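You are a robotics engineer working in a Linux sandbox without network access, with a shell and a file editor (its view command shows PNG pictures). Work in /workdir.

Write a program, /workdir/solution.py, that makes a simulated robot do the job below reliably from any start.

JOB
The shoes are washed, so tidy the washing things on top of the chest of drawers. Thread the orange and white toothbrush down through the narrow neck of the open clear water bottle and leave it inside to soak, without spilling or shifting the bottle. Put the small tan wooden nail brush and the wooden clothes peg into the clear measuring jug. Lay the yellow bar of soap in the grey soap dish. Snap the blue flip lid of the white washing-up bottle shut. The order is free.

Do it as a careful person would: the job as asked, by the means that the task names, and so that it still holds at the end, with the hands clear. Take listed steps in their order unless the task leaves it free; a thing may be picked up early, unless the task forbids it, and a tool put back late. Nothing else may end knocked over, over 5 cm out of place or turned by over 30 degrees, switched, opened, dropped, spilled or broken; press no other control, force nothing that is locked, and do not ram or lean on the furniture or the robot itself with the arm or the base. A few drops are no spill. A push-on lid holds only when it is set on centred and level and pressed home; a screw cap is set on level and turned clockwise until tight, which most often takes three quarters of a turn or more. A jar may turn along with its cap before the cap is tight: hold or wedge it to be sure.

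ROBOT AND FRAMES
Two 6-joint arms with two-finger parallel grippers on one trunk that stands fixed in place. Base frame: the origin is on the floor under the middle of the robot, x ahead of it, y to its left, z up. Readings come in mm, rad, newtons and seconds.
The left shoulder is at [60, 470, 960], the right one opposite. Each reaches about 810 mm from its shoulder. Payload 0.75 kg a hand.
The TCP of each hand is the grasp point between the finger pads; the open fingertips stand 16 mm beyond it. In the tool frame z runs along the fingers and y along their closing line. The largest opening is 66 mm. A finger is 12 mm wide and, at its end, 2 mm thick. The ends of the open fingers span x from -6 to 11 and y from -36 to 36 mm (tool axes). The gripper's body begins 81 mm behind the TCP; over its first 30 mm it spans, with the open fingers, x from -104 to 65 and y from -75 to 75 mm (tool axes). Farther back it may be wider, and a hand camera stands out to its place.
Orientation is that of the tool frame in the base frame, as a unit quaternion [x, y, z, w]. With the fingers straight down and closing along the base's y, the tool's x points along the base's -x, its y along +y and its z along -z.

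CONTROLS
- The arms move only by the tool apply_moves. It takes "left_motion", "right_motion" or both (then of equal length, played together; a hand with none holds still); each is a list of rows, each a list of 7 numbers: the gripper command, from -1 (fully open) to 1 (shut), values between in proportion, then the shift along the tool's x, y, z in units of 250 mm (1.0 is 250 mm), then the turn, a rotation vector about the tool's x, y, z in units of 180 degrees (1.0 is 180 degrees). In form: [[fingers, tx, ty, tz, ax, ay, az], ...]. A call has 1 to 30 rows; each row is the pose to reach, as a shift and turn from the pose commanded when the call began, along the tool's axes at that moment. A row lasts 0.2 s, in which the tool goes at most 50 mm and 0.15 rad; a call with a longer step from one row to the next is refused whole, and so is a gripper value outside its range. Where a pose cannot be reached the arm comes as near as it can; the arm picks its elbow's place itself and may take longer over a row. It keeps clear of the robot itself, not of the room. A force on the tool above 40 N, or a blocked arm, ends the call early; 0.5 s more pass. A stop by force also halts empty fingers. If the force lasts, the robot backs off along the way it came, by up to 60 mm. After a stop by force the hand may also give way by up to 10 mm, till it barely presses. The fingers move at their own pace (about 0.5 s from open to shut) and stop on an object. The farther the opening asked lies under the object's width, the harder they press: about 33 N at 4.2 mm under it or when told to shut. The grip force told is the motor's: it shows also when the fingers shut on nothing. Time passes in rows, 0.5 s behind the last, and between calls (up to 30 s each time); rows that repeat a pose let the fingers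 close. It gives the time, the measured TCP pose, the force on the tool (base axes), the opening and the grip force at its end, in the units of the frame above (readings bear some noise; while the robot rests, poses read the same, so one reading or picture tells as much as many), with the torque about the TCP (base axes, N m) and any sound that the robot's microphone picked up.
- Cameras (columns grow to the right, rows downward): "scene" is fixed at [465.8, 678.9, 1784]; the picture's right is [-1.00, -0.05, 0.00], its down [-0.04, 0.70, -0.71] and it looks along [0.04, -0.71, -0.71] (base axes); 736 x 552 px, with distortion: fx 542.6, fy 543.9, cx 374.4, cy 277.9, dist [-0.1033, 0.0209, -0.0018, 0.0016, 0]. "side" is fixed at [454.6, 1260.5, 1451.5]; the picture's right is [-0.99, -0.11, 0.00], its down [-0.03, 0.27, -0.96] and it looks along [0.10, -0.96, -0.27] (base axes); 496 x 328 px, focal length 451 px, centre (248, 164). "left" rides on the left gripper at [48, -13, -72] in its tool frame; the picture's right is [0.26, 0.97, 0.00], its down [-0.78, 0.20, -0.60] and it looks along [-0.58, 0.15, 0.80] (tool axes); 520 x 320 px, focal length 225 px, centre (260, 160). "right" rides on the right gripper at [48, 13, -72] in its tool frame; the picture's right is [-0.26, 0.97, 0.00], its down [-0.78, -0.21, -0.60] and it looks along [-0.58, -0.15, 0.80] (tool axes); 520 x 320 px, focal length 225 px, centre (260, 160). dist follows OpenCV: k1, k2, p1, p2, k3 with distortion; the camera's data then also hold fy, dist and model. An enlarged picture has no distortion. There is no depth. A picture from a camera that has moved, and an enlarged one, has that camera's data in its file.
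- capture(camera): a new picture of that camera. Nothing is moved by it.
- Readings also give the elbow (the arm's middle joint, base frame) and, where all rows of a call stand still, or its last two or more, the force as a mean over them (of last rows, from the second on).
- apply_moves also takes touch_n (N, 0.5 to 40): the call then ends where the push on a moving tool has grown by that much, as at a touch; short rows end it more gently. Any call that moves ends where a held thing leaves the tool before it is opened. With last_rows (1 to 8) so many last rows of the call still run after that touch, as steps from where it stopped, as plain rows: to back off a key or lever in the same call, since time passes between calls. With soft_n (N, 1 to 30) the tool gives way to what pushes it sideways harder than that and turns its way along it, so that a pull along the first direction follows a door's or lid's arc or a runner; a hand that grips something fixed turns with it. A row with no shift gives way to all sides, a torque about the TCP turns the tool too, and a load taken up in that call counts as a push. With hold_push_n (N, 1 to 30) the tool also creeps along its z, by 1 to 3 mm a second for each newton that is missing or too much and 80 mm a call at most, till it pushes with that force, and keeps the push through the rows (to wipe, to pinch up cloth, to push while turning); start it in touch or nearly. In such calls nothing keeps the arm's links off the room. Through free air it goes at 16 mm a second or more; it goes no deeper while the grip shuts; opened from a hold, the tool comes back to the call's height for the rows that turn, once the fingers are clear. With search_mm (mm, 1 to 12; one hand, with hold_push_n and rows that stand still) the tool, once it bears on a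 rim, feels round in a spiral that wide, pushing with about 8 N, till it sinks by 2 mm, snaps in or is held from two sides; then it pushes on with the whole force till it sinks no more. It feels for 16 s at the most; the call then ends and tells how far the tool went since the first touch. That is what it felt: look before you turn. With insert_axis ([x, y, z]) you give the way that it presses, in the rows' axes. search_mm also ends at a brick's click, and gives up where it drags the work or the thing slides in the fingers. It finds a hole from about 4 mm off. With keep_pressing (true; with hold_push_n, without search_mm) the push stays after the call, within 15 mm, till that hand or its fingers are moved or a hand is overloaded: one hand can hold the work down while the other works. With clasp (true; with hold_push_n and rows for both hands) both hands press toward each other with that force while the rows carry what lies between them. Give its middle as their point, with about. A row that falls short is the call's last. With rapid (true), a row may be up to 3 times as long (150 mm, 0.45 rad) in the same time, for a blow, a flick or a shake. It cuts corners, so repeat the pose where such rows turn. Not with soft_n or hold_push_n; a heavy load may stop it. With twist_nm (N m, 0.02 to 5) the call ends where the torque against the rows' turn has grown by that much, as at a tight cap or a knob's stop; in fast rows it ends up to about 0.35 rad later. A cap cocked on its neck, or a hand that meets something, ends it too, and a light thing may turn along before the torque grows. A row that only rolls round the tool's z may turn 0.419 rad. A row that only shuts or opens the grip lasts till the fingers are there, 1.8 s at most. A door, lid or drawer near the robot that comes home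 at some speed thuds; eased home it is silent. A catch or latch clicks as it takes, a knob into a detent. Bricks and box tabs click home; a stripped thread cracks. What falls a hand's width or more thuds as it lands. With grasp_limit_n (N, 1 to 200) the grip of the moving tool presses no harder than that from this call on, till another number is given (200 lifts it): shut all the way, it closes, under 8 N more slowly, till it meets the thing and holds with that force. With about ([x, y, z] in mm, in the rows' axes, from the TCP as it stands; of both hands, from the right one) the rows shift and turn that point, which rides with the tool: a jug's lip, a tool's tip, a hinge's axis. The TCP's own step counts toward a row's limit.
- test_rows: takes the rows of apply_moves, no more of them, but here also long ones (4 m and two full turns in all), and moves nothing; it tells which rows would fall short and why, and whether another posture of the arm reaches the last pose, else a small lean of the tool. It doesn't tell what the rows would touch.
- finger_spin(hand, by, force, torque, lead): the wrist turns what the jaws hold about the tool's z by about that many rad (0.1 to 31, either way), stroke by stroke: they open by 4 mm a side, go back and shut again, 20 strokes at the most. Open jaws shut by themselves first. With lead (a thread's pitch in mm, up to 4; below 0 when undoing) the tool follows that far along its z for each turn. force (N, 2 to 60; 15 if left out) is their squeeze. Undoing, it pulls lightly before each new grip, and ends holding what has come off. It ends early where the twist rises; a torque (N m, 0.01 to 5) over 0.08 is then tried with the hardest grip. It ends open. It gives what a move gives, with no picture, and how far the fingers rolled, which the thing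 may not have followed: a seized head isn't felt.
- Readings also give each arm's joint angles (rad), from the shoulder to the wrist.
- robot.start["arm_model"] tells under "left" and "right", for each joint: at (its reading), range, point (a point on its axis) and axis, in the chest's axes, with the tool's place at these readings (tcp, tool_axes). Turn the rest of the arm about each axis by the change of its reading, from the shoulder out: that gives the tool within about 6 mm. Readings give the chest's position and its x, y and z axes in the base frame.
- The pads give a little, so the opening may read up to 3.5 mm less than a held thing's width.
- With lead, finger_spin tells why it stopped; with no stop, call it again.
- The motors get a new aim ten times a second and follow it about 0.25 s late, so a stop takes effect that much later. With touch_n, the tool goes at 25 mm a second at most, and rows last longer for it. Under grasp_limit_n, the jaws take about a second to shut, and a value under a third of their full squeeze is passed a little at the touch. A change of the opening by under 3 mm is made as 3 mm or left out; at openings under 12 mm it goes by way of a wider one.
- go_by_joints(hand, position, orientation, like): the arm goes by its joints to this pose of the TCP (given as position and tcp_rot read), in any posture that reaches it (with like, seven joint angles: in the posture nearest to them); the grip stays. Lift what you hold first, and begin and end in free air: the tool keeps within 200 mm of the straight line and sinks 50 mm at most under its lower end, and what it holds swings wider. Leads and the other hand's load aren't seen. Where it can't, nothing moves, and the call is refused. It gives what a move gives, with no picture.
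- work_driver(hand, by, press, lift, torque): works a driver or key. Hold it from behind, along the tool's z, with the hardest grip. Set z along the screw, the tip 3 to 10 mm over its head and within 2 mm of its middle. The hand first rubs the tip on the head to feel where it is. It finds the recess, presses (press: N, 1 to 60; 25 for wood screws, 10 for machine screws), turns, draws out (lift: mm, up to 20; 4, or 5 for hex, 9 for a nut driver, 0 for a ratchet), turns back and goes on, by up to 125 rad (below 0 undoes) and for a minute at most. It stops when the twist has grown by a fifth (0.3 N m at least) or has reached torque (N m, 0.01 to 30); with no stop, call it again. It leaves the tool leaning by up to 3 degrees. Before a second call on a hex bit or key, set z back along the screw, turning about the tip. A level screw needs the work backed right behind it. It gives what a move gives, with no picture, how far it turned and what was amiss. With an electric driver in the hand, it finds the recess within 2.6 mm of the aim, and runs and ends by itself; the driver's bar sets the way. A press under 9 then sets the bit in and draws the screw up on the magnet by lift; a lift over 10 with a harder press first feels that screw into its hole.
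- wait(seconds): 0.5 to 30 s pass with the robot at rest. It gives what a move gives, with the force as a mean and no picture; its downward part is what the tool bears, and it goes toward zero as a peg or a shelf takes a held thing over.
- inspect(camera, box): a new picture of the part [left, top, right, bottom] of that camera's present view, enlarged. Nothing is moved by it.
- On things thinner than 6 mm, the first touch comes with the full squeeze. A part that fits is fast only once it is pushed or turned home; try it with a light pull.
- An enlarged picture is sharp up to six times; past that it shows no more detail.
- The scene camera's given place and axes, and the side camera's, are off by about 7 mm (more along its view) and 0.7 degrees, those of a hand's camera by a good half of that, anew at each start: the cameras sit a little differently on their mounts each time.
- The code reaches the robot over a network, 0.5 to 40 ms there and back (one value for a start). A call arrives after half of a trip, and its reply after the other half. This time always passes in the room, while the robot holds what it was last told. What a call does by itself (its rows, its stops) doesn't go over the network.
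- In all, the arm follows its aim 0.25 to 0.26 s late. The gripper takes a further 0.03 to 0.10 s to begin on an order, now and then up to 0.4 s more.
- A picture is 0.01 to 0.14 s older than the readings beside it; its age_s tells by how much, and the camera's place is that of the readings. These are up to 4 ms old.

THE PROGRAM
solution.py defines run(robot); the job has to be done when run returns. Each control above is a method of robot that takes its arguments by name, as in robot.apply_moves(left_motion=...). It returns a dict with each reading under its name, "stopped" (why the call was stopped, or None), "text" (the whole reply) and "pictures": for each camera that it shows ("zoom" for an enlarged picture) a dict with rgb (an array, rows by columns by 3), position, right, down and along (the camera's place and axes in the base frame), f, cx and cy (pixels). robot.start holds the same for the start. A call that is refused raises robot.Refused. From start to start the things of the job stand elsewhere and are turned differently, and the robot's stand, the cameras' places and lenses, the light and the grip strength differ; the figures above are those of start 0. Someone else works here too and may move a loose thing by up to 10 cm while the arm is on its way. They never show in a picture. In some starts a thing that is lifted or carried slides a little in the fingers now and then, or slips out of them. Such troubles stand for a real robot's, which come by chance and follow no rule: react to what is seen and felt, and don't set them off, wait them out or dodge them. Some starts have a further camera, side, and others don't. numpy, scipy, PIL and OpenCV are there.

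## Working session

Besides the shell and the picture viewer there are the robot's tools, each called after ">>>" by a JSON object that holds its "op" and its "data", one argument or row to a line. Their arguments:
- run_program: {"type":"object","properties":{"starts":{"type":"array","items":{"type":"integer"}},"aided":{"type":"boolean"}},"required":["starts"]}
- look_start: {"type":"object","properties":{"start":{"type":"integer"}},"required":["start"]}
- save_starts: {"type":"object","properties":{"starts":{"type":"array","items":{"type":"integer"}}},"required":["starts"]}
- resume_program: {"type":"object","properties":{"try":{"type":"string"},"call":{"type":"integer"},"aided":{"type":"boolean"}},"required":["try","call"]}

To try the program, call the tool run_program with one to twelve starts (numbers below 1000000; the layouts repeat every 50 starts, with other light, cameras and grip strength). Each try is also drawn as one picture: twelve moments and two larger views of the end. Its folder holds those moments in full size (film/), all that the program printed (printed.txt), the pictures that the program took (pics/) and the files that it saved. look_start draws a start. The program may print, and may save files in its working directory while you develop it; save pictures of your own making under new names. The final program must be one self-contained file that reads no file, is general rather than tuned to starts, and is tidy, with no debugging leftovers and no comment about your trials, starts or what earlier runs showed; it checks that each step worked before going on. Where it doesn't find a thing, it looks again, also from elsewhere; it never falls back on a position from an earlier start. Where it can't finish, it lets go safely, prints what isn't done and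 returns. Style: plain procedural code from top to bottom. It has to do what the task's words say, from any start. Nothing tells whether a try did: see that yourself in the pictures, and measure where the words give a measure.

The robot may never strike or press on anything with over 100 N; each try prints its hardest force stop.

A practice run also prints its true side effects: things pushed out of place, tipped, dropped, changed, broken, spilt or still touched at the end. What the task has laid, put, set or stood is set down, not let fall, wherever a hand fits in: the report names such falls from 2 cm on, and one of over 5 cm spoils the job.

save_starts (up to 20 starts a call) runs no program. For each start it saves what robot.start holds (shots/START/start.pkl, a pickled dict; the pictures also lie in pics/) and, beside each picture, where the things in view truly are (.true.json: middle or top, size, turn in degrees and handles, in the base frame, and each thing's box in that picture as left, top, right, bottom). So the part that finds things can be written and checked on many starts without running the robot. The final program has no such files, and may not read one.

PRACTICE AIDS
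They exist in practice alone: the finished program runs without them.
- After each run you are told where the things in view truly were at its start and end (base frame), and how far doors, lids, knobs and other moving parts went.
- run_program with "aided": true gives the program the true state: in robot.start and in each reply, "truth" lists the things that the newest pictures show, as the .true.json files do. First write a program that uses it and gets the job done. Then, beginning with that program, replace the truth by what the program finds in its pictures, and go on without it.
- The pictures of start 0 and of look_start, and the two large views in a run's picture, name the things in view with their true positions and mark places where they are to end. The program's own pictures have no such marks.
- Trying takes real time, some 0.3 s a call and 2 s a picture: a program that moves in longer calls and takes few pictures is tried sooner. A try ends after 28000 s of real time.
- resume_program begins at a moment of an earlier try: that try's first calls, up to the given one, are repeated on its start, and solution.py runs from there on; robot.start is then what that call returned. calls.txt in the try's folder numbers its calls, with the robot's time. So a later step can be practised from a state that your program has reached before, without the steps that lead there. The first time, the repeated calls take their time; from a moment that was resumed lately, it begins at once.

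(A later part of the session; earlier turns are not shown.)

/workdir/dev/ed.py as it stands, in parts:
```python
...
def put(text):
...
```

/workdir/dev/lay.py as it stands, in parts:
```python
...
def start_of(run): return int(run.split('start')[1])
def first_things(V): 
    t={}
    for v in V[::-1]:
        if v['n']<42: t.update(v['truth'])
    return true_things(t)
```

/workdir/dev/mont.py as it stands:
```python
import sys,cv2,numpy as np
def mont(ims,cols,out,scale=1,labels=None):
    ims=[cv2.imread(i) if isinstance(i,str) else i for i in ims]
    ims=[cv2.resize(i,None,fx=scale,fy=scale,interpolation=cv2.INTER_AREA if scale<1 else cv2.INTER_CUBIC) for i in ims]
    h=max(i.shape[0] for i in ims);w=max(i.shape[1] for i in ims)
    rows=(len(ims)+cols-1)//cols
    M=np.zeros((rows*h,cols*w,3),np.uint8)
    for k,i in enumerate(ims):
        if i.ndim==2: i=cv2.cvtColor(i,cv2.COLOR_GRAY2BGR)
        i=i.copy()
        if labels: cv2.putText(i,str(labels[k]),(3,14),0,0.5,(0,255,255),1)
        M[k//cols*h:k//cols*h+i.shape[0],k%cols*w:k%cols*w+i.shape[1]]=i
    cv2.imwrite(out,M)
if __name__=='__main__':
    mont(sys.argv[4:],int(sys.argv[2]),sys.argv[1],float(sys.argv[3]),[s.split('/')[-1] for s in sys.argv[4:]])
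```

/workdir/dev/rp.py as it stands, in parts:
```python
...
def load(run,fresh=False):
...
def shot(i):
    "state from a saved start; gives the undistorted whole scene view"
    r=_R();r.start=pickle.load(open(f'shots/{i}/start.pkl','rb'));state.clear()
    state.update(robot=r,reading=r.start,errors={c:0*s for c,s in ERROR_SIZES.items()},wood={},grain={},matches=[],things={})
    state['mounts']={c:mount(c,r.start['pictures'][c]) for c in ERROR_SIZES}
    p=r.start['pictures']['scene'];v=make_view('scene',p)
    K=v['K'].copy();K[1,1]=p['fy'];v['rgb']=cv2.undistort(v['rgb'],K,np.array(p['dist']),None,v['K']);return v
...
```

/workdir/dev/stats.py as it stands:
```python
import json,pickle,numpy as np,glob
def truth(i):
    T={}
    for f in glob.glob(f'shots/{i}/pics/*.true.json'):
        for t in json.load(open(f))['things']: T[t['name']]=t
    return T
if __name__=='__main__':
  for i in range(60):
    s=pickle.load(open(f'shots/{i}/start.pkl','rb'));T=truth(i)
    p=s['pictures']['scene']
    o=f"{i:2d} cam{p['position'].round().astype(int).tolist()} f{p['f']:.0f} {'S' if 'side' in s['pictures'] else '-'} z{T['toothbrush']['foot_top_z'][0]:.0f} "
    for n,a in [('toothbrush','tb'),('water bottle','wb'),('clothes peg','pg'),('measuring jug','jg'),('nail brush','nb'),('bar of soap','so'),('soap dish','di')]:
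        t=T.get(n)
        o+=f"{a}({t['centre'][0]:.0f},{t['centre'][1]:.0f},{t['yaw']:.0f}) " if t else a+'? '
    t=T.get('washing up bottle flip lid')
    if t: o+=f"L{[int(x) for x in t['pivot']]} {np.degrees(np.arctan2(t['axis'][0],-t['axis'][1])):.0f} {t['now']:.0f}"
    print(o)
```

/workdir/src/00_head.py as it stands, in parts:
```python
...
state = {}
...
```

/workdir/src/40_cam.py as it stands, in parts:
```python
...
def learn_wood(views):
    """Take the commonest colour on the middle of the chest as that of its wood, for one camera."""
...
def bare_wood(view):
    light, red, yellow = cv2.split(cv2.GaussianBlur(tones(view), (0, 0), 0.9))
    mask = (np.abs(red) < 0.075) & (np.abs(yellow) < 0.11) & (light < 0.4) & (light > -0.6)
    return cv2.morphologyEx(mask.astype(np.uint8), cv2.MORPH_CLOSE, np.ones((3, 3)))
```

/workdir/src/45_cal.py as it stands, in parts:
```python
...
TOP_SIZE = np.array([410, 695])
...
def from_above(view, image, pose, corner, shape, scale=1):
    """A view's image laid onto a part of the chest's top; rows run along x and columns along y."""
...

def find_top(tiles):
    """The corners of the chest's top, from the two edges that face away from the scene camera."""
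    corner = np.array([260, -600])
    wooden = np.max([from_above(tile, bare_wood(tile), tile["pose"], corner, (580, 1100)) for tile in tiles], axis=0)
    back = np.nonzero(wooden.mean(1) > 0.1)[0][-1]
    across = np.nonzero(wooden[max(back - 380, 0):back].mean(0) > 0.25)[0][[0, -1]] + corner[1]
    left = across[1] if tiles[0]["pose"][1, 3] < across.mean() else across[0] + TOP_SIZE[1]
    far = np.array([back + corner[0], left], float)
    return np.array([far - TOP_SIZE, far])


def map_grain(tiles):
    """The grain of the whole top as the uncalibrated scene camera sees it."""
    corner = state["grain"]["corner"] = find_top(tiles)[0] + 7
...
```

```bash
cd /workdir; cat src/80_steps.py src/90_run.py dev/wrap.py dev/mk.sh dev/ed.py
```

```text
# ---------------------------------------------------------------- taking and putting

# Where each thing goes, and the planner for getting it there.
HOMES = {"soap": ("dish", in_dish), "peg": ("jug", in_jug), "nail brush": ("jug", in_jug),
         "toothbrush": ("water bottle", in_bottle)}


def holding(hand):
    return opening(hand) > 3


def column(hand, pose, height):
    return inverse(hand, shifted(pose, np.linspace(0, height, 3)[:, None] * UP))


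def pick_up(hand, name, hold):
    """Take a lying thing; False if it has been moved or the fingers didn't get it."""
    planned = state["things"][name]
    state["grip"][hand] = jaw_gap(name)
    if not approach(hand, shifted(planned @ hold, 45 * UP)):
        return False
    postures = column(hand, planned @ hold, 60)
    watch(other(hand), apply(planned, body_points(name)[::5]), postures)
    calibrate(snap(hand))
    if not relocate(name, other(hand), postures):
        del state["things"][name]
        return False
    if displacement(name, planned, state["things"][name]) > 12:
        print("The", name, "has been moved.")
        return False
    grasp = state["things"][name] @ hold
    for height in (SOLIDS[name][0][4] + 3, 0):
        glide(hand, shifted(grasp, height * UP), 9)
        settle(hand, shifted(grasp, height * UP), 1.5 + height / 20)
    D('grasp miss', tool_pose(hand)[:3, 3] - grasp[:3, 3])  # DEV
    if np.linalg.norm(tool_pose(hand)[:3, 3] - grasp[:3, 3]) < 5:
        set_grip(hand, 0)
    if abs(opening(hand) - GRIPS[name][0] + 2) > 5:
        D('bad width', opening(hand))  # DEV
        set_grip(hand, jaw_gap(name))
        rise(hand, 50)
        return False
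    note_hold(hand, name, state["things"].pop(name))
    rise(hand, 50)
    return holding(hand)


def let_go(hand, height):
    """Open the fingers a little and rise to a height over the chest."""
    set_grip(hand, min(opening(hand) + 12, 66))
    state["load"][hand] = np.zeros((0, 3))
    rise(hand, max(TOP + height - tool_pose(hand)[2, 3], 10))


def bring_over(hand, name):
    """Carry a thing to above its home and look at both again; gives the tool's goal below, or None."""
    home, planner = HOMES[name]
    for _ in range(4):
        goal, cost = planner(hand, name, state["hold"])
        planned, home_before = apply(goal, state["load"][hand]), state["things"][home]
        height = TOP + SOLIDS[home][-1][4] + 20 - planned[:, 2].min()
        D('bring', name, 'cost %.0f' % cost, goal[:3, 3])  # DEV
        if np.isinf(cost) or not approach(hand, shifted(goal, height * UP)) or not holding(hand):
            return None
        postures = column(hand, goal, height)
        watch(other(hand), np.vstack([planned[::5] + height * UP, apply(home_before, circle(12, SOLIDS[home][-1][4], 4))]), postures)
        if not relocate(home, other(hand), postures) or not holding(hand):
            return None
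        measure_hold(hand, name, look(carried(hand)[:3, 3], SOLIDS[name][0][1] + 30))
        misses = planned + (state["things"][home] - home_before)[:3, 3] - apply(goal, state["load"][hand])
        if np.linalg.norm(misses, axis=1).max() < 9:
            return shifted(goal, misses.mean(0))
    return None


def lay_down(hand, name):
    """Lay a held thing on a free spot of the chest."""
    goal, cost = on_chest(hand, name, state["hold"])
    D('lay down', name, goal[:3, 3], cost)  # DEV
    if np.isfinite(cost):
        if arm_gap(hand, column(hand, goal, 45), joints(other(hand))).min() < 40:
            park(other(hand))
        if approach(hand, shifted(goal, 45 * UP)) and holding(hand):
            glide(hand, goal, 9)
            settle(hand, goal, 2, 2)
            state["things"][name] = goal @ np.linalg.inv(state["hold"])
            let_go(hand, 70)


def put_in_dish(hand, goal):
    """Lower the soap into the dish; True if it is then seen there."""
    for height in (22, -1):
        glide(hand, shifted(goal, height * UP), 8)
        settle(hand, shifted(goal, height * UP), 2.5, 2)
    let_go(hand, 80)
    return soap_is_home()


def soap_is_home():
    pose, support = fit(PARTS["soap"], look_round("dish", 90), shifted(state["things"]["dish"], DISH_FLOOR * UP),
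                        (10, 10, 0.5, 0, 0, 0.2), (16, 9, 5, 3))
    offset = apply(np.linalg.inv(state["things"]["dish"]), pose[:3, 3])
    D('soap home', offset, support)  # DEV
    return support > 0.38 and (np.abs(offset) < [20, 16, 17]).all()


def put_in_jug(hand, goal):
    """Lower a thing as far as it goes into the jug and let go; True if wood is then seen in the jug."""
    height = tool_pose(hand)[2, 3] - goal[2, 3]
    for share in (0.75, 0.5, 0.25, 0):
        glide(hand, shifted(goal, share * height * UP), 16)
        if np.linalg.norm((tool_pose(hand) - goal)[:3, 3] - share * height * UP) > 12:
            rise(hand, (1 - share) * height)
            return False
    D('jug miss', (tool_pose(hand) - goal)[:3, 3], 'low %.0f' % (apply(tool_pose(hand), state["load"][hand])[:, 2].min() - TOP))  # DEV
    let_go(hand, 195)
    return filling("jug", "veiled tan", 48, (3, 100)) > 1.5


# ---------------------------------------------------------------- the toothbrush

# The middle of the toothbrush's head at the front of the bristles, and of its handle.
BRUSH_TIP, BRUSH_HANDLE = np.array([92.0, 0.0, 9.3]), np.array([-40.0, 0.0, 5.3])


def sight_neck(hand):
    """Measure the held toothbrush against the ring on the bottle's neck, from two sides at least."""
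    ring, bottle = PARTS["water bottle"][:1], state["things"]["water bottle"]
    mouth, views = apply(bottle, MOUTH), []
    for attempt in range(3):
        if attempt:
            eye = (views[-1] if views else lens(other(hand)))["pose"][:3, 3]
            watch(other(hand), mouth + grid((-12, 12), (-12, 12), (-10, 45)), column(hand, tool_pose(hand), -180), eye)
        for view in look(mouth + 65 * UP, 100):
            seen, support = fit(ring, [view], bottle, (1, 1, 1, 0, 0, 0), (5, 3, 2, 2))
            view["pose"] = shifted(view["pose"], (bottle - seen)[:3, 3])
            head = project(view, apply(carried(hand), BRISTLES))[None]
            D('  neck', view["camera"], (bottle - seen)[:3, 3], '%.2f' % support, '%.2f' % sample(1 - coloured(view, "black"), head).mean())  # DEV
            if support > 0.3 and sample(1 - coloured(view, "black"), head).mean() > 0.8:
                views.append(view)
        ways = [unit(view["pose"][:3, 3] - mouth) for view in views]
        if any(np.linalg.norm(np.cross(a, b)) > 0.55 for a in ways for b in ways):
            break
    return len(views) > 0 and holding(hand) and measure_hold(hand, "toothbrush", views)


def upright(hand, point, height):
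    """The tool pose that holds the toothbrush head down, with a point of it at a height over the mouth."""
    R = carried(hand)[:3, :3]
    place = apply(state["things"]["water bottle"], MOUTH + height * UP)
    return frame(place, rotation(np.cross(R[:, 0], -UP)) @ R) @ frame(-point) @ state["hold"]


def enter_neck(hand, offset):
    """Inch the toothbrush's head into the bottle's neck; False if it comes to rest on the rim."""
    tip = apply(np.linalg.inv(state["hold"]), BRUSH_TIP + [0, *offset])
    mouth = apply(state["things"]["water bottle"], MOUTH)
    expected = np.inf
    log = []  # DEV
    for step in range(30):
        miss = apply(tool_pose(hand), tip) - mouth
        log.append('%.1f,%.1f,%.1f' % (*(miss @ carried(hand)[:3, 1:3] - offset), miss[2]))  # DEV
        expected = miss[2] if miss[2] > 5 else min(expected, miss[2])
        if miss[2] < -8 or miss[2] - expected > 7 or np.linalg.norm(miss[:2]) > 8:
            break
        down = 0 if 1.5 < miss[2] < 6 and np.linalg.norm(miss[:2]) > 0.8 + 0.04 * step else 2
        expected -= down
        if not inch(hand, tip, -np.clip(miss[:2], -3, 3) * (0.8 if miss[2] > 1.5 else 0.25), down) or not holding(hand):
            break
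    D('enter', miss[2] < -8, ' '.join(log))  # DEV
    return miss[2] < -8


def thread_into_bottle(hand):
    """Thread the toothbrush down the neck as far as the fingers go and let go; True if it is then seen inside."""
    for offset in [(0, 0), (0, 0), (0, 1.3), (1.3, 0), (-1.3, 0), (0, -1.3), (1.3, 2.2), (-1.3, 2.2)]:
        if not sight_neck(hand) or carried(hand)[2, 0] > -0.99:
            return False
        if not glide(hand, upright(hand, BRUSH_TIP, 12), 6):
            return False
        if enter_neck(hand, offset):
            break
        rise(hand, 24, 8)
    else:
        return False
    last = MOUTH[2] - 230 + BRUSH_TIP[0] - state["hold"][0, 3]
    start = upright(hand, BRUSH_TIP, 0)
    aside = carried(hand)[:3, 2] * (BRUSH_TIP - BRUSH_HANDLE)[2]
    log = []  # DEV
    for depth in np.linspace(18, last, 9):
        goal = shifted(start, aside * np.interp(depth, (45, 90), (0, 1)) - depth * UP)
        glide(hand, goal, 8)
        log.append('%.0f,%.0f,%.0f' % tuple((tool_pose(hand) - goal)[:3, 3]))  # DEV
        if tool_pose(hand)[2, 3] - goal[2, 3] > 9 and holding(hand):
            D('stalled', log)  # DEV
            glide(hand, shifted(start, 24 * UP), 8)
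            return False
    D('down', *log)  # DEV
    let_go(hand, 280)
    return toothbrush_is_home()


def toothbrush_is_home():
    return filling("water bottle", "veiled orange", 27, (100, 185)) > 1


# ---------------------------------------------------------------- the flip lid

FINGERTIP = np.array([2.5, 0.0, 16.0])
# The way of the shut fingertips round the hinge: under the open lid, over the top, and onto the shut lid.
LID_SWEEP = HINGE + [(-85, 0, 12), (-60, 0, 3), (-36, 0, 2), (-31, 0, 16), (-18, 0, 29), (0, 0, 34), (15, 0, 32), (25, 0, 24)]


def plan_sweep():
    """The hand and tool poses that best suit the sweep, and their cost."""
    heading, lean, roll = grid(range(-48, 49, 8), range(30, 61, 5), (0, 90, 180, 270)).T
    tips = apply(state["things"]["washing-up bottle"], LID_SWEEP)
    poses = frame(tips[:, None], leaning(heading, lean, roll)) @ frame(-FINGERTIP)
    options = []
    for hand in HANDS:
        cost = (heading / 15) ** 2 + ((lean - 48) / 6) ** 2 + np.interp(roll, (0, 90, 180, 270), (2, 4, 0, 4))
        cost += np.max([column_cost(hand, level, (0,), ("washing-up bottle",), finger_points(0)) for level in poses], axis=0)
        cost[np.abs(np.diff(inverse(hand, poses), axis=0)).max((0, 2)) > 0.6] = np.inf
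        options.append((cost.min(), hand, poses[:, cost.argmin()]))
    return min(options, key=lambda option: option[0])


def lid_angle():
    """By how many degrees the flip lid is seen to be open."""
    bottle = state["things"]["washing-up bottle"]
    views = look(apply(bottle, HINGE), 65)
    angles = [150, 120, 90, 60, 40, 20, 0]
    supports = [fit([PARTS["washing-up bottle"][0], ("blue", flip_lid(angle))], views, bottle, (3, 3, 0.3, 0, 0, 0))[1]
                for angle in angles]
    D('lid', np.array(supports) * 10)  # DEV
    return angles[np.argmax(supports)]


def shut_lid():
    """Flip the lid over with a fingertip and press it till it clicks; True if it is then seen shut."""
    review()
    planned = state["things"]["washing-up bottle"]
    cost, hand, poses = plan_sweep()
    D('sweep', cost, hand)  # DEV
    state["grip"][hand] = 0
    if np.isinf(cost) or not approach(hand, poses[0]):
        return False
    watch(other(hand), apply(planned, grid((-25, 25), (-25, 25), (150, 220))), inverse(hand, poses))
    relocate("washing-up bottle", other(hand), inverse(hand, poses))
    shift = (state["things"]["washing-up bottle"] - planned)[:3, 3]
    if np.linalg.norm(shift) > 10:
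        return False
    poses, clicks = shifted(poses, shift), state["clicks"]
    for pose in poses[1:]:
        glide(hand, pose, 8)
    above = apply(poses[-1], FINGERTIP)
    for press in range(22):
        if state["clicks"] > clicks or not inch(hand, FINGERTIP, 0.3 * (above - apply(tool_pose(hand), FINGERTIP))[:2], 3):
            break
    D('pressed', press, apply(tool_pose(hand), FINGERTIP) - above)  # DEV
    rise(hand, 45)
    return lid_angle() == 0 and (state["clicks"] > clicks or press == 21)


# ---------------------------------------------------------------- the job

def begin(robot):
    state.clear()
    state.update(robot=robot, reading=robot.start, wall=735.0, things={"unknown": frame((600, -50, TOP))},
                 errors={camera: 0 * sizes for camera, sizes in ERROR_SIZES.items()}, clicks=0, fallen=set(),
                 wood={}, grain={}, matches=[], command={}, grip=dict.fromkeys(HANDS, 66),
                 drag={hand: np.zeros((2, 6)) for hand in HANDS}, load=dict.fromkeys(HANDS, np.zeros((0, 3))))
    state["mounts"] = {camera: mount(camera, robot.start["pictures"][camera]) for camera in ERROR_SIZES}
    for hand in HANDS:
        anchor(hand)


def survey():
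    """Calibrate the arms and cameras, and find the chest and everything on it."""
    for hand in HANDS:
        park(hand)
    tiles = scene_tiles()
    learn_wood(tiles)
    map_grain(tiles)
    views = [placed(view) for view in tiles + calibrate_arm("right") + calibrate_arm("left")]
    state.update(top=find_top(tiles), things={})
    state["wall"] = state["top"][1, 0] + 5
    for name in PARTS:
        locate(name, views)


def deliver(hand, name):
    """Take a held thing to its home; True if it is then seen there."""
    goal = bring_over(hand, name)
    if goal is None:
        return False
    if name == "toothbrush":
        return thread_into_bottle(hand)
    return put_in_dish(hand, goal) if name == "soap" else put_in_jug(hand, goal)


def put_away(name):
    """Pick a thing up and take it home, or to a better place for that; True once it is home."""
    home, planner = HOMES[name]
    review()
    if not all(each in state["things"] or find(each) for each in (name, home)):
        return False
    cost, hand, hold = best_hold(name, planner)
    D('---', name, 'direct %.0f' % cost, hand)  # DEV
    tries = 3
    if cost > 30:
        onward = choose_spots(name, planner) + 15
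        moving = best_hold(name, on_chest)
        D(name, 'regrasp %.0f %.0f' % (onward, moving[0]), moving[1])  # DEV
        if moving[0] + onward < cost:
            (cost, hand, hold), tries = moving, 0
    if np.isinf(cost):
        return False
    pick_up(hand, name, hold)
    for _ in range(tries):
        if len(state["load"][hand]) and holding(hand) and deliver(hand, name):
            return True
    if len(state["load"][hand]) and holding(hand):
        if tries:
            choose_spots(name, planner)
        lay_down(hand, name)
    if len(state["load"][hand]):
        print("The", name, "slipped out of the fingers.")
        state["fallen"].add(name)
        let_go(hand, 0)
    return False


def run(robot):
    begin(robot)
    survey()
    left = [] if any(shut_lid() for _ in range(4)) else ["flip lid"]
    left += [name for name in HOMES if not any(put_away(name) for _ in range(5))]
    for hand in HANDS:
        state["grip"][hand] = 66
        park(hand)
    print("Not done: " + ", ".join(left) if left else "All done.")

# ================= DEV ONLY =================
import sys as _sys, pickle as _pk, time as _tm, traceback as _tb
np.set_printoptions(precision=1,suppress=True,linewidth=200)
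TRUTH={}
class _Rec:
    def __init__(s,r):
        s.r=r;s.start=r.start;s.Refused=r.Refused;s.n=0;s.log=[];s.note(r.start)
    def note(s,r):
        for t in r.get('truth',[]): TRUTH[t['name']]=t
    def __getattr__(s,k):
        def f(**kw):
            s.n+=1
            r=getattr(s.r,k)(**kw);s.note(r)
            ex={a:b for a,b in r.items() if not a.startswith(('left_','right_','chest','time','text','truth','pictures','stopped','taken')) and 'allow a turn' not in a and 'times;' not in a and a!='stops so far'}
            if ex: print('   #',s.n,k,ex)
            s.log.append((s.n,k,{a:b for a,b in r.items() if a not in('pictures','text')}))
            return r
        return f
VIEWS=[]
_mv=make_view
def make_view(camera,picture):
    v=_mv(camera,picture)
    if picture is not state['robot'].start['pictures'][camera]:
        v['n']=state['robot'].n
        VIEWS.append(dict({k:x for k,x in v.items() if k!='rgb'},truth=dict(TRUTH),things={k:x.copy() for k,x in state['things'].items()},tool={h:tool_pose(h) for h in HANDS},errors=dict(state['errors']),
            held={k:x for k,x in state.get('held',{}).items()},wood=dict(state['wood']),
            reading={a:b for a,b in state['reading'].items() if a not in('pictures','text')},by=[f.name for f in _tb.extract_stack()[-7:-1]]))
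    return v
def D(*a): print(f"[{state['robot'].n} {state['reading']['time_s']:.0f}s]",*a)
def TP(n):
    t=TRUTH[n];return frame([*t['centre'][:2],t['foot_top_z'][0]],turn(2,np.radians(t['yaw'])))
_run=run
def run(robot):
    rec=_Rec(robot);t0=_tm.time();out=_sys.stdout;_sys.stdout=open('log.txt','w',1)
    try: _run(rec)
    finally:
        _pk.dump(dict(views=VIEWS,log=rec.log,state={k:v for k,v in state.items() if k not in('robot','reading','grain','survey')}),open('dev.pkl','wb'))
        _sys.stdout.close();_sys.stdout=out
        print(*open('log.txt').readlines()[-1:],'real %.0fs cpu %.0fs'%(_tm.time()-t0,_tm.process_time()))
def TR(n):
    t=TRUTH.get(n);return t and (t['centre'],t['yaw'],t['tilt'])
#!/bin/bash
# mk.sh [extra files] : dev build
cd /workdir; cat src/*.py "$@" dev/wrap.py > solution.py; python3 -c "import ast;ast.parse(open('solution.py').read())"
def sub(f,*pairs):
    import glob
    f=glob.glob('/workdir/src/'+f+'*')[0] if '/' not in f else f
    s=open(f).read()
    for a,b in pairs:
        assert a in s,(f,a)
        s=s.replace(a,b)
    open(f,'w').write(s)
def put(text):
    "replace top-level functions of the same name in src"
    import glob,re
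    for d in re.split(r'\n\n\n(?=def )',text.strip('\n')):
        name=d[:d.index('(')+1];hit=False
        for f in sorted(glob.glob('/workdir/src/*.py')):
            s=open(f).read()
            if '\n'+name in s:
                a=s.index('\n'+name)+1;b=s.find('\n\n\n',a);b=len(s.rstrip()) if b<0 else b
                open(f,'w').write(s[:a]+d+s[b:]);hit=True;last=(f,d)
        if not hit:
            f,p=last;s=open(f).read();open(f,'w').write(s.replace(p,p+'\n\n\n'+d));last=(f,d)
def drop(*names):
    import glob
    for name in names:
        for f in glob.glob('/workdir/src/*.py'):
            s=open(f).read()
            if '\ndef '+name+'(' in s:
                a=s.index('\ndef '+name+'(')+1;open(f,'w').write(s[:a]+s[s.index('\n\n\n',a)+3:])
```

```bash
cd /workdir; cut -c1-220 runs/013_start0/log.txt; ls runs/013_start0
```

```text
[40 83s] sight soap [ 417.3 -152.4] 2 support 8.04 18
[40 83s] sight nail brush [459.9 -21.5] 36 support 11.17 18
[40 83s] sight peg [460.7 -53.7] 149 support 1.08 18
[40 83s] sight toothbrush [606.4  70.7] 179 support 6.47 18
[40 83s] sight dish [ 567.  -285.1] 155 support 6.46 18
[40 83s] sight jug [593.6 -38.7] 0 support 1.01 18
[40 83s] sight water bottle [ 744.3 -559.4] 0 support 0.04 18
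[40 83s] sight washing-up bottle [ 686.8 -247.5] 0 support 2.13 18
[40 83s] sight cap [746.6   1.8] 0 support 6.50 18
[41 83s] sight jug [593.3 -40.9] -90 support 0.10 1
[41 83s] sweep 0.1111111111111111 right
[47 107s] sight washing-up bottle [ 686.5 -247.6] 0 support 1.28 3
   # 58 apply_moves {'heard': 'click'}
[58 123s] pressed 4 [  2.9  -0.6 -12.5]
[62 125s] lid [ 6.5  6.5  6.5  6.6  6.7  7.1 12.3]
[63 125s] sight nail brush [459.6 -20.4] 34 support 0.21 1
[63 125s] sight peg [498.2 -19.3] 116 support 0.21 1
[63 125s] sight jug [ 734.5 -313. ] 0 support 0.06 1
[63 125s] sight washing-up bottle [ 687.8 -248.7] 0 support 0.32 1
[63 125s] --- soap direct 1 right
[69 135s] sight soap [ 417.3 -152. ] 2 support 2.33 3
[74 142s] grasp miss [-0.4  0.3 -0.3]
[76 146s] bring soap cost 1 [ 562.5 -282.5  889.4]
[81 152s] sight dish [ 566.4 -285.5] 155 support 1.02 3
[84 152s] hold soap [ 1.  -0.2 -1.8] [-2.9 -0.6 -0. ] support 1.73 3 w 53.4
[93 160s] soap home [0.7 0.6 9.2] 1.2291666666666667
[94 160s] sight peg [464.  -42.4] 166 support 0.10 1
[94 160s] sight jug [ 735.  -312.4] 0 support 0.06 1
[94 160s] sight washing-up bottle [ 687.6 -249.1] 0 support 0.31 1
[94 160s] --- peg direct 102 right
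[94 160s] peg regrasp 75 19 right
[101 176s] sight peg [473.2 -33.3] 36 support 0.58 3
The peg has been moved.
The peg has been moved.
[102 176s] [473.2 -33.3] [457.4 -55.9]
[102 176s] sight jug [ 734.4 -298.8] 0 support 0.07 1
[102 176s] sight washing-up bottle [ 687.7 -249.1] 0 support 0.31 1
[102 176s] --- peg direct inf None
[102 176s] peg regrasp 76 inf None
[103 176s] sight jug [592.2 -40.3] -90 support 0.07 1
[103 176s] sight washing-up bottle [ 687.8 -249.1] 0 support 0.32 1
[103 176s] --- peg direct inf None
[103 176s] peg regrasp 76 inf None
[104 176s] sight jug [592.9 -41.1] -90 support 0.10 1
[104 176s] sight washing-up bottle [ 687.8 -249.1] 0 support 0.32 1
[104 176s] --- peg direct inf None
[104 176s] peg regrasp 76 inf None
[105 176s] sight jug [ 733.8 -295.2] 0 support 0.09 1
[105 176s] sight washing-up bottle [ 687.8 -249.1] 0 support 0.31 1
[105 176s] --- peg direct inf None
[105 176s] peg regrasp 76 inf None
[106 176s] sight jug [592.4 -40.2] -90 support 0.07 1
[106 176s] sight washing-up bottle [ 687.6 -249.2] 0 support 0.33 1
[106 176s] --- nail brush direct 62 right
[106 176s] nail brush regrasp 63 9 right
[114 221s] sight nail brush [460.  -21.5] 36 support 2.52 3
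[116 225s] grasp miss [0.  0.6 0.4]
[118 228s] bring nail brush cost 44 [ 584.2  -51.6 1012.8]
[123 239s] sight jug [ 741.1 -293. ] 0 support 0.12 2
[126 243s] sight jug [593.  -38.3] -90 support 0.22 4
[126 243s] bring nail brush cost 40 [ 584.2  -51.6 1012.8]
[129 247s] sight jug [ 741.8 -292.7] 0 support 0.08 2
[132 252s] sight jug [593.2 -38.3] -90 support 0.23 4
[132 252s] bring nail brush cost 40 [ 584.2  -51.6 1012.8]
[135 256s] sight jug [ 741.2 -293.2] 0 support 0.10 2
[138 260s] sight jug [593.2 -38.8] -90 support 0.24 4
[138 260s] lay down nail brush [ 526.7 -430.7  891.2] 0.0
   # 141 apply_moves {'heard': 'thud, thud'}
[143 274s] sight peg [ 603.1 -251.9] 127 support 0.15 1
[143 274s] sight toothbrush [ 750.2 -397. ] -75 support 0.12 1
[143 274s] sight jug [ 733.8 -300.7] 0 support 0.08 1
[143 274s] sight washing-up bottle [ 687.5 -249.2] 0 support 0.31 1
[143 274s] sight nail brush [ 583.2 -197.8] 141 support 0.06 1
[143 274s] --- nail brush direct 47 right
[143 274s] nail brush regrasp 62 0 right
[148 293s] sight nail brush [ 597.5 -209.4] 153 support 0.04 3
[152 295s] sight nail brush [ 597.3 -209.6] 155 support 0.08 6
[153 295s] sight peg [ 604.1 -228.5] 46 support 0.12 1
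[153 295s] sight jug [592.2 -39.5] -90 support 0.07 1
[153 295s] sight washing-up bottle [ 687.4 -249.3] 0 support 0.32 1
[162 308s] sight nail brush [ 609.8 -223.6] 120 support 0.06 6
[165 314s] sight nail brush [734.6  14.9] 131 support 0.02 7
[168 322s] sight nail brush [ 728.6 -238.8] 27 support 0.06 8
[171 328s] sight nail brush [737.1 -20.3] 79 support 0.06 9
[174 339s] sight nail brush [ 393.6 -371.8] 68 support 0.35 10
[175 339s] sight peg [ 596.5 -242.3] 122 support 0.12 1
[175 339s] sight jug [592.6 -39.2] -90 support 0.08 1
[175 339s] sight washing-up bottle [ 687.6 -249.2] 0 support 0.31 1
[181 339s] sight nail brush [ 609.5 -223.9] 122 support 0.06 6
[184 346s] sight nail brush [727.  36.] 125 support 0.00 7
[187 354s] sight nail brush [ 737.7 -240.3] 40 support 0.06 8
[190 360s] sight nail brush [725.4 -11.7] 59 support 0.12 9
[193 371s] sight nail brush [ 394.  -372.2] 69 support 0.33 10
[194 371s] sight peg [ 616.  -259.9] 124 support 0.06 1
[194 371s] sight jug [ 733.3 -300.6] 0 support 0.08 1
[194 371s] sight washing-up bottle [ 687.5 -249.2] 0 support 0.31 1
[200 371s] sight nail brush [ 606.3 -225.3] 115 support 0.06 6
[203 378s] sight nail brush [740.9  10.7] 64 support 0.10 7
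[206 387s] sight nail brush [ 742.6 -250.6] 47 support 0.06 8
[209 393s] sight nail brush [742.1  12.4] 63 support 0.12 9
[212 404s] sight nail brush [ 393.2 -372.2] 65 support 0.42 10
[212 404s] --- nail brush direct 46 right
[212 404s] nail brush regrasp 62 0 right
[219 431s] sight nail brush [ 592. -228.] 90 support 0.00 3
[223 433s] sight nail brush [ 600.6 -229.6] 79 support 0.04 6
[224 433s] sight peg [ 605.1 -229.2] 47 support 0.10 1
[224 433s] sight jug [592.5 -39.2] -90 support 0.08 1
[224 433s] sight washing-up bottle [ 687.5 -249.2] 0 support 0.32 1
[233 448s] sight water bottle [575.6 -98. ] 0 support 0.30 6
[236 453s] sight water bottle [562.3 -98.9] 0 support 0.25 7
[239 461s] sight water bottle [575.6 -98. ] 0 support 0.31 8
[242 468s] sight water bottle [ 420.7 -370.9] 0 support 0.06 9
[245 478s] sight water bottle [ 440.8 -369.8] 0 support 0.23 10
[246 478s] sight peg [ 603.4 -228.3] 54 support 0.10 1
[246 478s] sight jug [ 733.3 -318.3] 0 support 0.07 1
[246 478s] sight washing-up bottle [ 687.6 -249.2] 0 support 0.32 1
[252 478s] sight water bottle [575.6 -98.3] 0 support 0.28 6
[255 485s] sight water bottle [562.1 -98.7] 0 support 0.28 7
[258 493s] sight water bottle [575.6 -98.1] 0 support 0.29 8
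[261 500s] sight water bottle [ 426.6 -371.3] 0 support 0.08 9
[264 510s] sight water bottle [ 440.6 -369.7] 0 support 0.22 10
[265 510s] sight peg [ 580.9 -226.4] 134 support 0.10 1
[265 510s] sight jug [ 733.5 -314.1] 0 support 0.07 1
[265 510s] sight washing-up bottle [ 687.6 -249.2] 0 support 0.33 1
[271 510s] sight water bottle [575.6 -98. ] 0 support 0.26 6
[274 517s] sight water bottle [562.2 -98.7] 0 support 0.30 7
[277 525s] sight water bottle [ 428.1 -371. ] 0 support 0.08 8
[280 531s] sight water bottle [ 428.1 -371. ] 0 support 0.08 9
[283 542s] sight water bottle [ 440.8 -370.5] 0 support 0.20 10
[284 542s] sight peg [ 607.8 -248.3] 114 support 0.06 1
[284 542s] sight jug [592.4 -39.6] -90 support 0.06 1
[284 542s] sight washing-up bottle [ 687.6 -249.2] 0 support 0.33 1
[290 542s] sight water bottle [575.6 -97.8] 0 support 0.25 6
[293 548s] sight water bottle [561.7 -99.1] 0 support 0.29 7
[296 557s] sight water bottle [ 426.2 -372.3] 0 support 0.08 8
[299 563s] sight water bottle [ 426.2 -372.3] 0 support 0.08 9
[302 573s] sight water bottle [ 438.7 -369.8] 0 support 0.23 10
[303 573s] sight peg [ 580.5 -212.3] 114 support 0.17 1
[303 573s] sight jug [592.3 -39.5] -90 support 0.09 1
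[303 573s] sight washing-up bottle [ 687.6 -249.2] 0 support 0.31 1
[309 573s] sight water bottle [575.6 -97.8] 0 support 0.32 6
[312 580s] sight water bottle [561.6 -98.8] 0 support 0.28 7
[315 588s] sight water bottle [ 424.2 -371.4] 0 support 0.08 8
[318 595s] sight water bottle [ 424.2 -371.4] 0 support 0.08 9
[321 605s] sight water bottle [ 441.5 -370.6] 0 support 0.20 10
Not done: peg, nail brush, toothbrush
calls.txt
dev.pkl
film
film.png
log.txt
pics
printed.txt
solution.py
```

```bash
cd /workdir; cat dev/rp.py dev/lay.py dev/see.py; ls runs/*.png 2>/dev/null | tail
```

```text
"offline replay helpers: from rp import *"
import sys,glob,pickle,os,time
os.environ['OMP_NUM_THREADS']='1';os.environ['OPENBLAS_NUM_THREADS']='1'
sys.path.insert(0,'/workdir/dev');os.chdir('/workdir')
for _f in sorted(glob.glob('/workdir/src/*.py')): exec(compile(open(_f).read(),_f,'exec'))
from mont import mont
from stats import truth
np.set_printoptions(precision=1,suppress=True,linewidth=200,legacy='1.25')
class _R: pass
for _f in glob.glob("v/[ab].png"): os.remove(_f)
def last(k=1): return sorted(glob.glob('runs/*'))[-k]
def load(run,fresh=False):
    if not run.startswith('runs'): run=glob.glob('runs/*'+run)[-1] if not os.path.exists('runs/'+run) else 'runs/'+run
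    d=pickle.load(open(run+'/dev.pkl','rb'));state.clear();state.update(d['state'])
    pics=[p for p in sorted(glob.glob(run+'/pics/*.png'),key=lambda p:int(os.path.basename(p).split('_')[0])) if not os.path.basename(p).startswith('000')]
    V=d['views']
    for v,p in zip(V,pics): v['rgb']=cv2.imread(p)[...,::-1].copy();v['file']=p
    r=_R();r.start=pickle.load(open('shots/0/start.pkl','rb'));state['robot']=r;state['reading']=V[-1]['reading'];state['log']=d['log']
    state['grain']={}
    if fresh: state.update(errors={c:0*s for c,s in ERROR_SIZES.items()},matches=[],wood={})
    if len(state['errors']['left'])==12: state['errors']={c:0*s for c,s in ERROR_SIZES.items()}
    if not fresh and os.path.exists(run+'/fix.pkl'): state.update(pickle.load(open(run+'/fix.pkl','rb')))
    for v in V: placed(v)
    return V
def bgr(v): return v['rgb'][...,::-1].copy()
def dots(im,v,P,c=(0,255,0),r=1):
    for u in project(v,np.reshape(P,(-1,3))):
        if np.abs(u).max()<5000: cv2.circle(im,(int(u[0]*8),int(u[1]*8)),int(r*8),c,-1,cv2.LINE_AA,3)
    return im
def shot(i):
    "state from a saved start; gives the undistorted whole scene view"
    r=_R();r.start=pickle.load(open(f'shots/{i}/start.pkl','rb'));state.clear()
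    state.update(robot=r,reading=r.start,errors={c:0*s for c,s in ERROR_SIZES.items()},wood={},grain={},matches=[],things={})
    state['mounts']={c:mount(c,r.start['pictures'][c]) for c in ERROR_SIZES}
    p=r.start['pictures']['scene'];v=make_view('scene',p)
    K=v['K'].copy();K[1,1]=p['fy'];v['rgb']=cv2.undistort(v['rgb'],K,np.array(p['dist']),None,v['K']);return v
def plane(v,o,a,b,ar,br,s,step=10,lab=20):
    "view rectified onto the plane o + a*u + b*w (w up), with a mm grid"
    U,W=np.meshgrid(np.arange(ar[0],ar[1],1/s),np.arange(br[1],br[0],-1/s))
    px=project(v,o+U[...,None]*a+W[...,None]*b).astype(np.float32)
    im=cv2.remap(bgr(v),px[...,0],px[...,1],cv2.INTER_LINEAR)
    for u in range(-(-ar[0]//step)*step,ar[1],step):
        for w in range(-(-br[0]//step)*step,br[1],step):
            x,y=int((u-ar[0])*s),int((br[1]-w)*s);cv2.circle(im,(x,y),1,(0,255,0) if u and w else (0,0,255),-1)
            if u%lab==0: cv2.putText(im,str(u),(x-8,im.shape[0]-3),0,.35,(0,255,255))
            if w%lab==0: cv2.putText(im,str(w),(1,y+3),0,.35,(0,255,255))
    return im
def tp(v,n):
    t=v['truth'][n];return frame([*t['centre'][:2],t['foot_top_z'][0]],turn(2,np.radians(t['yaw'])))
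def at(v):
    "set the state to the moment of a view"
    state['reading']=v['reading'];state['things']={k:x.copy() for k,x in v['things'].items()}
D=print
def TR(n): return ''
from rp import *
NAMES={'water bottle':'water bottle','jug':'measuring jug','dish':'soap dish','soap':'bar of soap','nail brush':'nail brush','peg':'clothes peg','toothbrush':'toothbrush','cap':'lid'}
def true_things(t):
    T={}
    for a,b in NAMES.items():
        if b in t: T[a]=frame([*t[b]['centre'][:2],t[b]['foot_top_z'][0]],turn(2,np.radians(t[b]['yaw'])))
    if 'jug' in T: T['jug']=T['jug']@frame([-14,0,0])
    if 'washing up bottle flip lid' in t: pv=np.array(t['washing up bottle flip lid']['pivot']);T['washing-up bottle']=frame([pv[0]+20,pv[1],TOP])
    return T
def setq(h,G):
    state['reading']=dict(state['reading']);state['reading'][h+'_position']=G[:3,3];state['reading'][h+'_tcp_rot']=Rotation.from_matrix(G[:3,:3]).as_quat()
def layout(i):
    shot(i);state['things']=true_things(truth(i));state['wall']=state['things']['washing-up bottle'][0,3]+100;state['load']=dict.fromkeys(HANDS,np.zeros((0,3)))
    c=state['things']['cap'][1,3] if 'cap' in state['things'] else state['things']['washing-up bottle'][1,3]+250
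    state['top']=np.array([[state['wall']-415,c-348],[state['wall']-5,c+348]])
    for h in HANDS: setq(h,frame(shoulder(h)+turn(2,np.radians(SIDE[h]*40))@[230,0,60],leaning(SIDE[h]*40,0,0)))
if __name__=='__main__':
  for i in range(int(sys.argv[1]),int(sys.argv[2])):
    layout(i);t=time.time();s='%2d '%i
    for n,e in (('soap',in_dish),('nail brush',in_jug),('peg',in_jug),('toothbrush',in_bottle)):
        if n not in state['things']: s+='| missing ';continue
        c,h,G=best_hold(n,e)
        if h is None: s+='| %s NONE            '%n[:3];continue
        s+='| %s %s %3.0f p%3.0f t%3.0f'%(n[:3],h[0],c,np.degrees(np.arcsin(G[0,2])),np.degrees(np.arcsin(G[2,1])))
        if e is in_jug: P=e(h,n,G)[0];s+=' f%3.0f'%(apply(P@np.linalg.inv(G),body_points(n))[:,2].min()-TOP-3)
    print(s,'%.0fs'%(time.time()-t),flush=True)
def start_of(run): return int(run.split('start')[1])
def first_things(V): 
    t={}
    for v in V[::-1]:
        if v['n']<42: t.update(v['truth'])
    return true_things(t)
from lay import *
def draw(im,v,parts,pose,reach=3):
    for c,P in parts:
        sp,_=outline(v,pose,P);dots(im,v,apply(pose,sp),(0,0,255),.8)
        for u in edges(v,pose,c,P,reach)[2]: cv2.circle(im,(int(u[0]*8),int(u[1]*8)),7,(0,255,0),-1,cv2.LINE_AA,3)
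    return im
def err(P,T,n):
    a=np.degrees(np.arctan2(P[1,0],P[0,0])-np.arctan2(T[1,0],T[0,0]));m=360 if n in('toothbrush','jug') else 180
    return '%3.0f%3.0f'%tuple((P-T)[:2,3])+(' %2.0f'%((a+m/2)%m-m/2) if n in GRIPS or n in('dish','jug') else '')
if __name__=='__main__':
  mode=sys.argv[1];print(list(PARTS))
  for run in sorted(sum([glob.glob('runs/'+a+'*') for a in sys.argv[2:]],[])):
    V=load(run);T=first_things(V);V=[v for v in V if v['n']<42 and ('scene_tiles' in v['by'] or 'calibrate_arm' in v['by'])]
    tiles=[v for v in V if v['camera']=='scene'];state['top']=find_top(tiles);W=tiles if mode=='s' else V;s=run[-3:];t=time.time()
    for n in PARTS:
        P,sc=search(n,PARTS[n],W);P,su=fit(PARTS[n],W,P,(20,20,0,0,0,.3*(n in GRIPS or n=='dish')))
        if n=='jug': P=with_handle(P,W)
        s+='|'+err(P,T.get(n,P),n)+' %.2f%4.1f'%(sc,su)
    print(s,'jug yaw %.0f'%np.degrees(np.arctan2(T['jug'][1,0],T['jug'][0,0])),'%.0fs'%(time.time()-t),flush=True)
def crop(v,im,c,r,size=300):
    u=project(v,c);d=(c-v['pose'][:3,3])@v['pose'][:3,2];k=size/(2*r*v['K'][0,0]/d)
    return cv2.warpAffine(im,np.array([[k,0,size/2-k*u[0]],[0,k,size/2-k*u[1]]]),(size,size),flags=cv2.INTER_CUBIC)
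def survey_views(run):
    V=load(run);T=first_things(V);V=[v for v in V if v['n']<42 and ('scene_tiles' in v['by'] or 'calibrate_arm' in v['by'])]
    state['top']=find_top([v for v in V if v['camera']=='scene']);return V,T
def shape_fit(model,x,sets,freedom,reach=2.5,n=4,prior=.5):
    "sets: list of [views,pose]"
    x=np.array(x,float);x0=x.copy()
    for it in range(n):
        E=[];SU=[]
        for s in sets:
            parts=model(x);s[1],su=fit(parts,s[0],s[1],freedom,(reach*1.5,reach));SU.append(su)
            for v in s[0]:
                for k,(c,M) in enumerate(parts):
                    sp,no,fo,sc=edges(v,s[1],c,M,reach)
                    if len(sp)>5: E.append((k,v,s[1],no,fo,sc))
        def res(y):
            M=model(y)
            return np.concatenate([((project(v,apply(P,M[k][1]))@no.T).max(0)-(fo*no).sum(1))*sc for k,v,P,no,fo,sc in E]+[(y-x0)*prior])
        r=least_squares(lambda y:res(y-1000),x+1000,loss='soft_l1',f_scale=.3,diff_step=1e-4);x=r.x-1000;print(x,'%.2f'%np.median(np.abs(r.fun)),'support %.2f'%np.mean(SU))
    return x
def merged(tiles):
    P=np.vstack([grid(*state['top'].T,[TOP]),grid([500,state['top'][1,0]-40],[state['top'][0,1]+80,state['top'][1,1]-150],[TOP+230])]);t=tiles[0]
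    f=(project(t,P)-t['K'][:2,2])/t['K'][0,0];k=min(np.array([736,552])/np.ptp(f,axis=0));c=-f.min(0)*k
    K=np.array([[k,0,c[0]],[0,k,c[1]],[0,0,1]]);im=np.zeros((552,736,3),np.uint8)
    for t in tiles:
        off=np.mean(log_colours(t['rgb'])[...,0])-state['wood']['scene'][0]-tones(t)[...,0].mean()
        H=K@np.linalg.inv(t['K']);w=cv2.warpPerspective(cv2.GaussianBlur(np.uint8(np.clip(t['rgb']*np.exp(-off-.1),0,255)),(0,0),.6),H,(736,552));m=cv2.warpPerspective(np.ones(t['rgb'].shape[:2]),H,(736,552))>.99;im[m]=w[m]
    return dict(camera='scene',rgb=im,K=K,pose=t['pose'])
```

```bash
cd /workdir; cat > /tmp/a.py <<'E'
import sys;sys.path.insert(0,'/workdir/dev')
from see import *
V=load('013_start0');print(state['top'],state['wall']);T=first_things(V);print({k:v[:2,3] for k,v in T.items()})
tiles=[v for v in V if v['n']<42 and 'scene_tiles' in v['by']]
corner=np.array([260,-600])
wooden=np.max([from_above(t,bare_wood(t),t['pose'],corner,(580,1100)) for t in tiles],axis=0)
col=np.max([from_above(t,bgr(t),t['pose'],corner,(580,1100)) for t in tiles],axis=0)
cv2.imwrite('v/a.png',np.vstack([col,np.dstack([wooden*255]*3)])[::1,::1]);print(tiles[0]['pose'][:3,3])
im=cv2.imread('v/a.png');cv2.imwrite('v/a.png',cv2.resize(im,None,fx=.7,fy=.7))
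for r in sorted(glob.glob('runs/01[0-3]*')):
    d=pickle.load(open(r+'/dev.pkl','rb'));s=d['state'];t=truth(start_of(r));print(r,s['top'].ravel(),s['mounts']['scene'][:3,3],t['lid']['centre'] if 'lid' in t else None,t['washing up bottle flip lid']['pivot'])
E
python3 /tmp/a.py
```

```text
[[ 373. -600.]
 [ 783.   95.]] 788.0
{'water bottle': array([573., -35.]), 'jug': array([673.8, 240.8]), 'dish': array([ 569., -287.]), 'soap': array([ 420., -153.]), 'nail brush': array([463., -23.]), 'peg': array([531., 127.]), 'toothbrush': array([610.,  69.]), 'washing-up bottle': array([ 690., -250.])}
[ 467.8  674.5 1782.7]Traceback (most recent call last):
  File "/tmp/a.py", line 11, in <module>
    d=pickle.load(open(r+'/dev.pkl','rb'));s=d['state'];t=truth(start_of(r));print(r,s['top'].ravel(),s['mounts']['scene'][:3,3],t['lid']['centre'] if 'lid' in t else None,t['washing up bottle flip lid']['pivot'])
                                                                                     ~^^^^^^^
KeyError: 'top'
```

View /workdir/v/a.png

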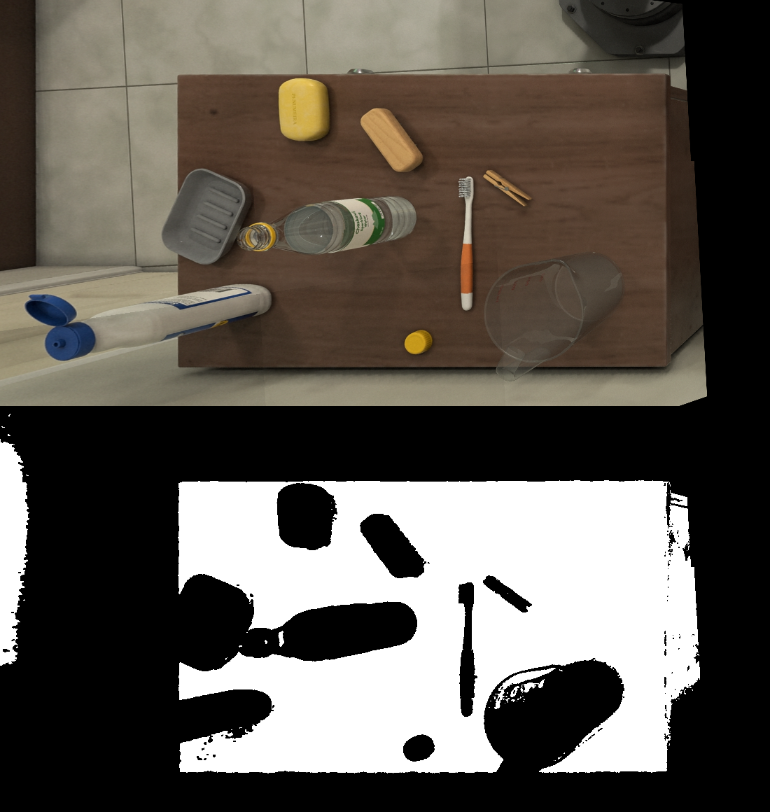

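```bash
cd /workdir; cat > /tmp/a.py <<'E'
import sys;sys.path.insert(0,'/workdir/dev')
from ed import *
put('''
def find_top(tiles):
    """The corners of the chest's top, from the two edges that face away from the scene camera."""
    corner = np.array([260, -600])
    wooden = np.max([from_above(tile, bare_wood(tile), tile["pose"], corner, (580, 1100)) for tile in tiles], axis=0)
    _, pieces, sizes, _ = cv2.connectedComponentsWithStats(cv2.morphologyEx(wooden, cv2.MORPH_OPEN, np.ones((5, 5))))
    wooden = pieces == 1 + sizes[1:, cv2.CC_STAT_AREA].argmax()
    back = np.nonzero(wooden.mean(1) > 0.1)[0][-1]
    across = np.nonzero(wooden[max(back - 380, 0):back].mean(0) > 0.2)[0][[0, -1]] + corner[1]
    left = across[1] if tiles[0]["pose"][1, 3] < across.mean() else across[0] + TOP_SIZE[1]
    far = np.array([back + corner[0], left], float)
    return np.array([far - TOP_SIZE, far])
''')
from see import *
ims=[]
for i in range(60):
    v=shot(i);learn_wood([v]);top=find_top([v]);t=truth(i);pv=t['washing up bottle flip lid']['pivot']
    print(i,(top[1]-pv[:2]).astype(int),top[1].astype(int),int(v['pose'][1,3]),end=' | ' if i%3<2 else '\n')
    corner=np.array([260,-600]);im=from_above(v,bgr(v),v['pose'],corner,(580,1100),5);m=from_above(v,bare_wood(v),v['pose'],corner,(580,1100),5)
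    im[m>0,2]=np.minimum(im[m>0,2].astype(int)+70,255)
    cv2.rectangle(im,tuple(((top[0]-corner)/5).astype(int)[::-1].tolist()),tuple(((top[1]-corner)/5).astype(int)[::-1].tolist()),(0,255,0));cv2.putText(im,str(i),(2,12),0,.45,(0,255,255));ims.append(im)
cv2.imwrite('v/a.png',np.vstack([np.hstack(ims[k:k+6]) for k in range(0,54,6)]))
E
python3 /tmp/a.py
```

```text
0 [113 601] [783 351] 678 | 1 [147 595] [767 295] -500 | 2 [111 602] [731 352] -537
3 [123 615] [743 415] -679 | 4 [ 79 582] [699 282] -525 | 5 [116 594] [736 344] 657
6 [119 609] [739 209] 553 | 7 [114 612] [784 362] -580 | 8 [ 87 589] [707 289] -470
9 [121 593] [741 293] 585 | 10 [102 615] [722 315] 572 | 11 [ 85 584] [705 284] -554
12 [110 607] [730 307] 851 | 13 [121 602] [741 402] 610 | 14 [104 596] [724 396] 548
15 [111 587] [731 387] -606 | 16 [125 620] [745 320] -424 | 17 [113 587] [733 287] 537
18 [119 610] [739 310] -474 | 19 [107 615] [727 415] 495 | 20 [110 621] [730 321] 538
21 [105 564] [775 314] -677 | 22 [123 588] [743 188] 654 | 23 [ 79 589] [699 289] -399
24 [122 593] [742 193] 767 | 25 [109 585] [729 285] -655 | 26 [131 587] [801 287] -823
27 [122 618] [742 418] 484 | 28 [106 598] [726 248] -316 | 29 [105 634] [725 434] 636
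30 [115 600] [735 200] -322 | 31 [ 95 560] [715 260] -540 | 32 [ 99 632] [719 232] 664
33 [132 653] [752 453] 949 | 34 [117 596] [737 396] -419 | 35 [131 587] [751 287] -377
36 [125 608] [745 308] -712 | 37 [138 595] [758 295] -516 | 38 [121 598] [741 348] 480
39 [111 584] [731 184] 831 | 40 [123 595] [743 295] -737 | 41 [114 595] [734 295] -394
42 [106 594] [776 244] -403 | 43 [122 592] [742 192] -622 | 44 [118 589] [738 389] -699
45 [113 605] [733 205] -349 | 46 [122 560] [742 260] 831 | 47 [140 630] [760 330] -1090
48 [117 593] [737 293] -678 | 49 [113 598] [733 298] 724 | 50 [117 598] [787 348] 795
51 [ 94 587] [714 287] -328 | 52 [102 590] [722 340] -557 | 53 [102 581] [722 381] -678
54 [114 573] [734 273] -692 | 55 [120 586] [740 336] 575 | 56 [111 611] [731 211] -330
57 [112 606] [782 356] 579 | 58 [117 600] [737 300] 541 | 59 [123 590] [743 290] 568
```

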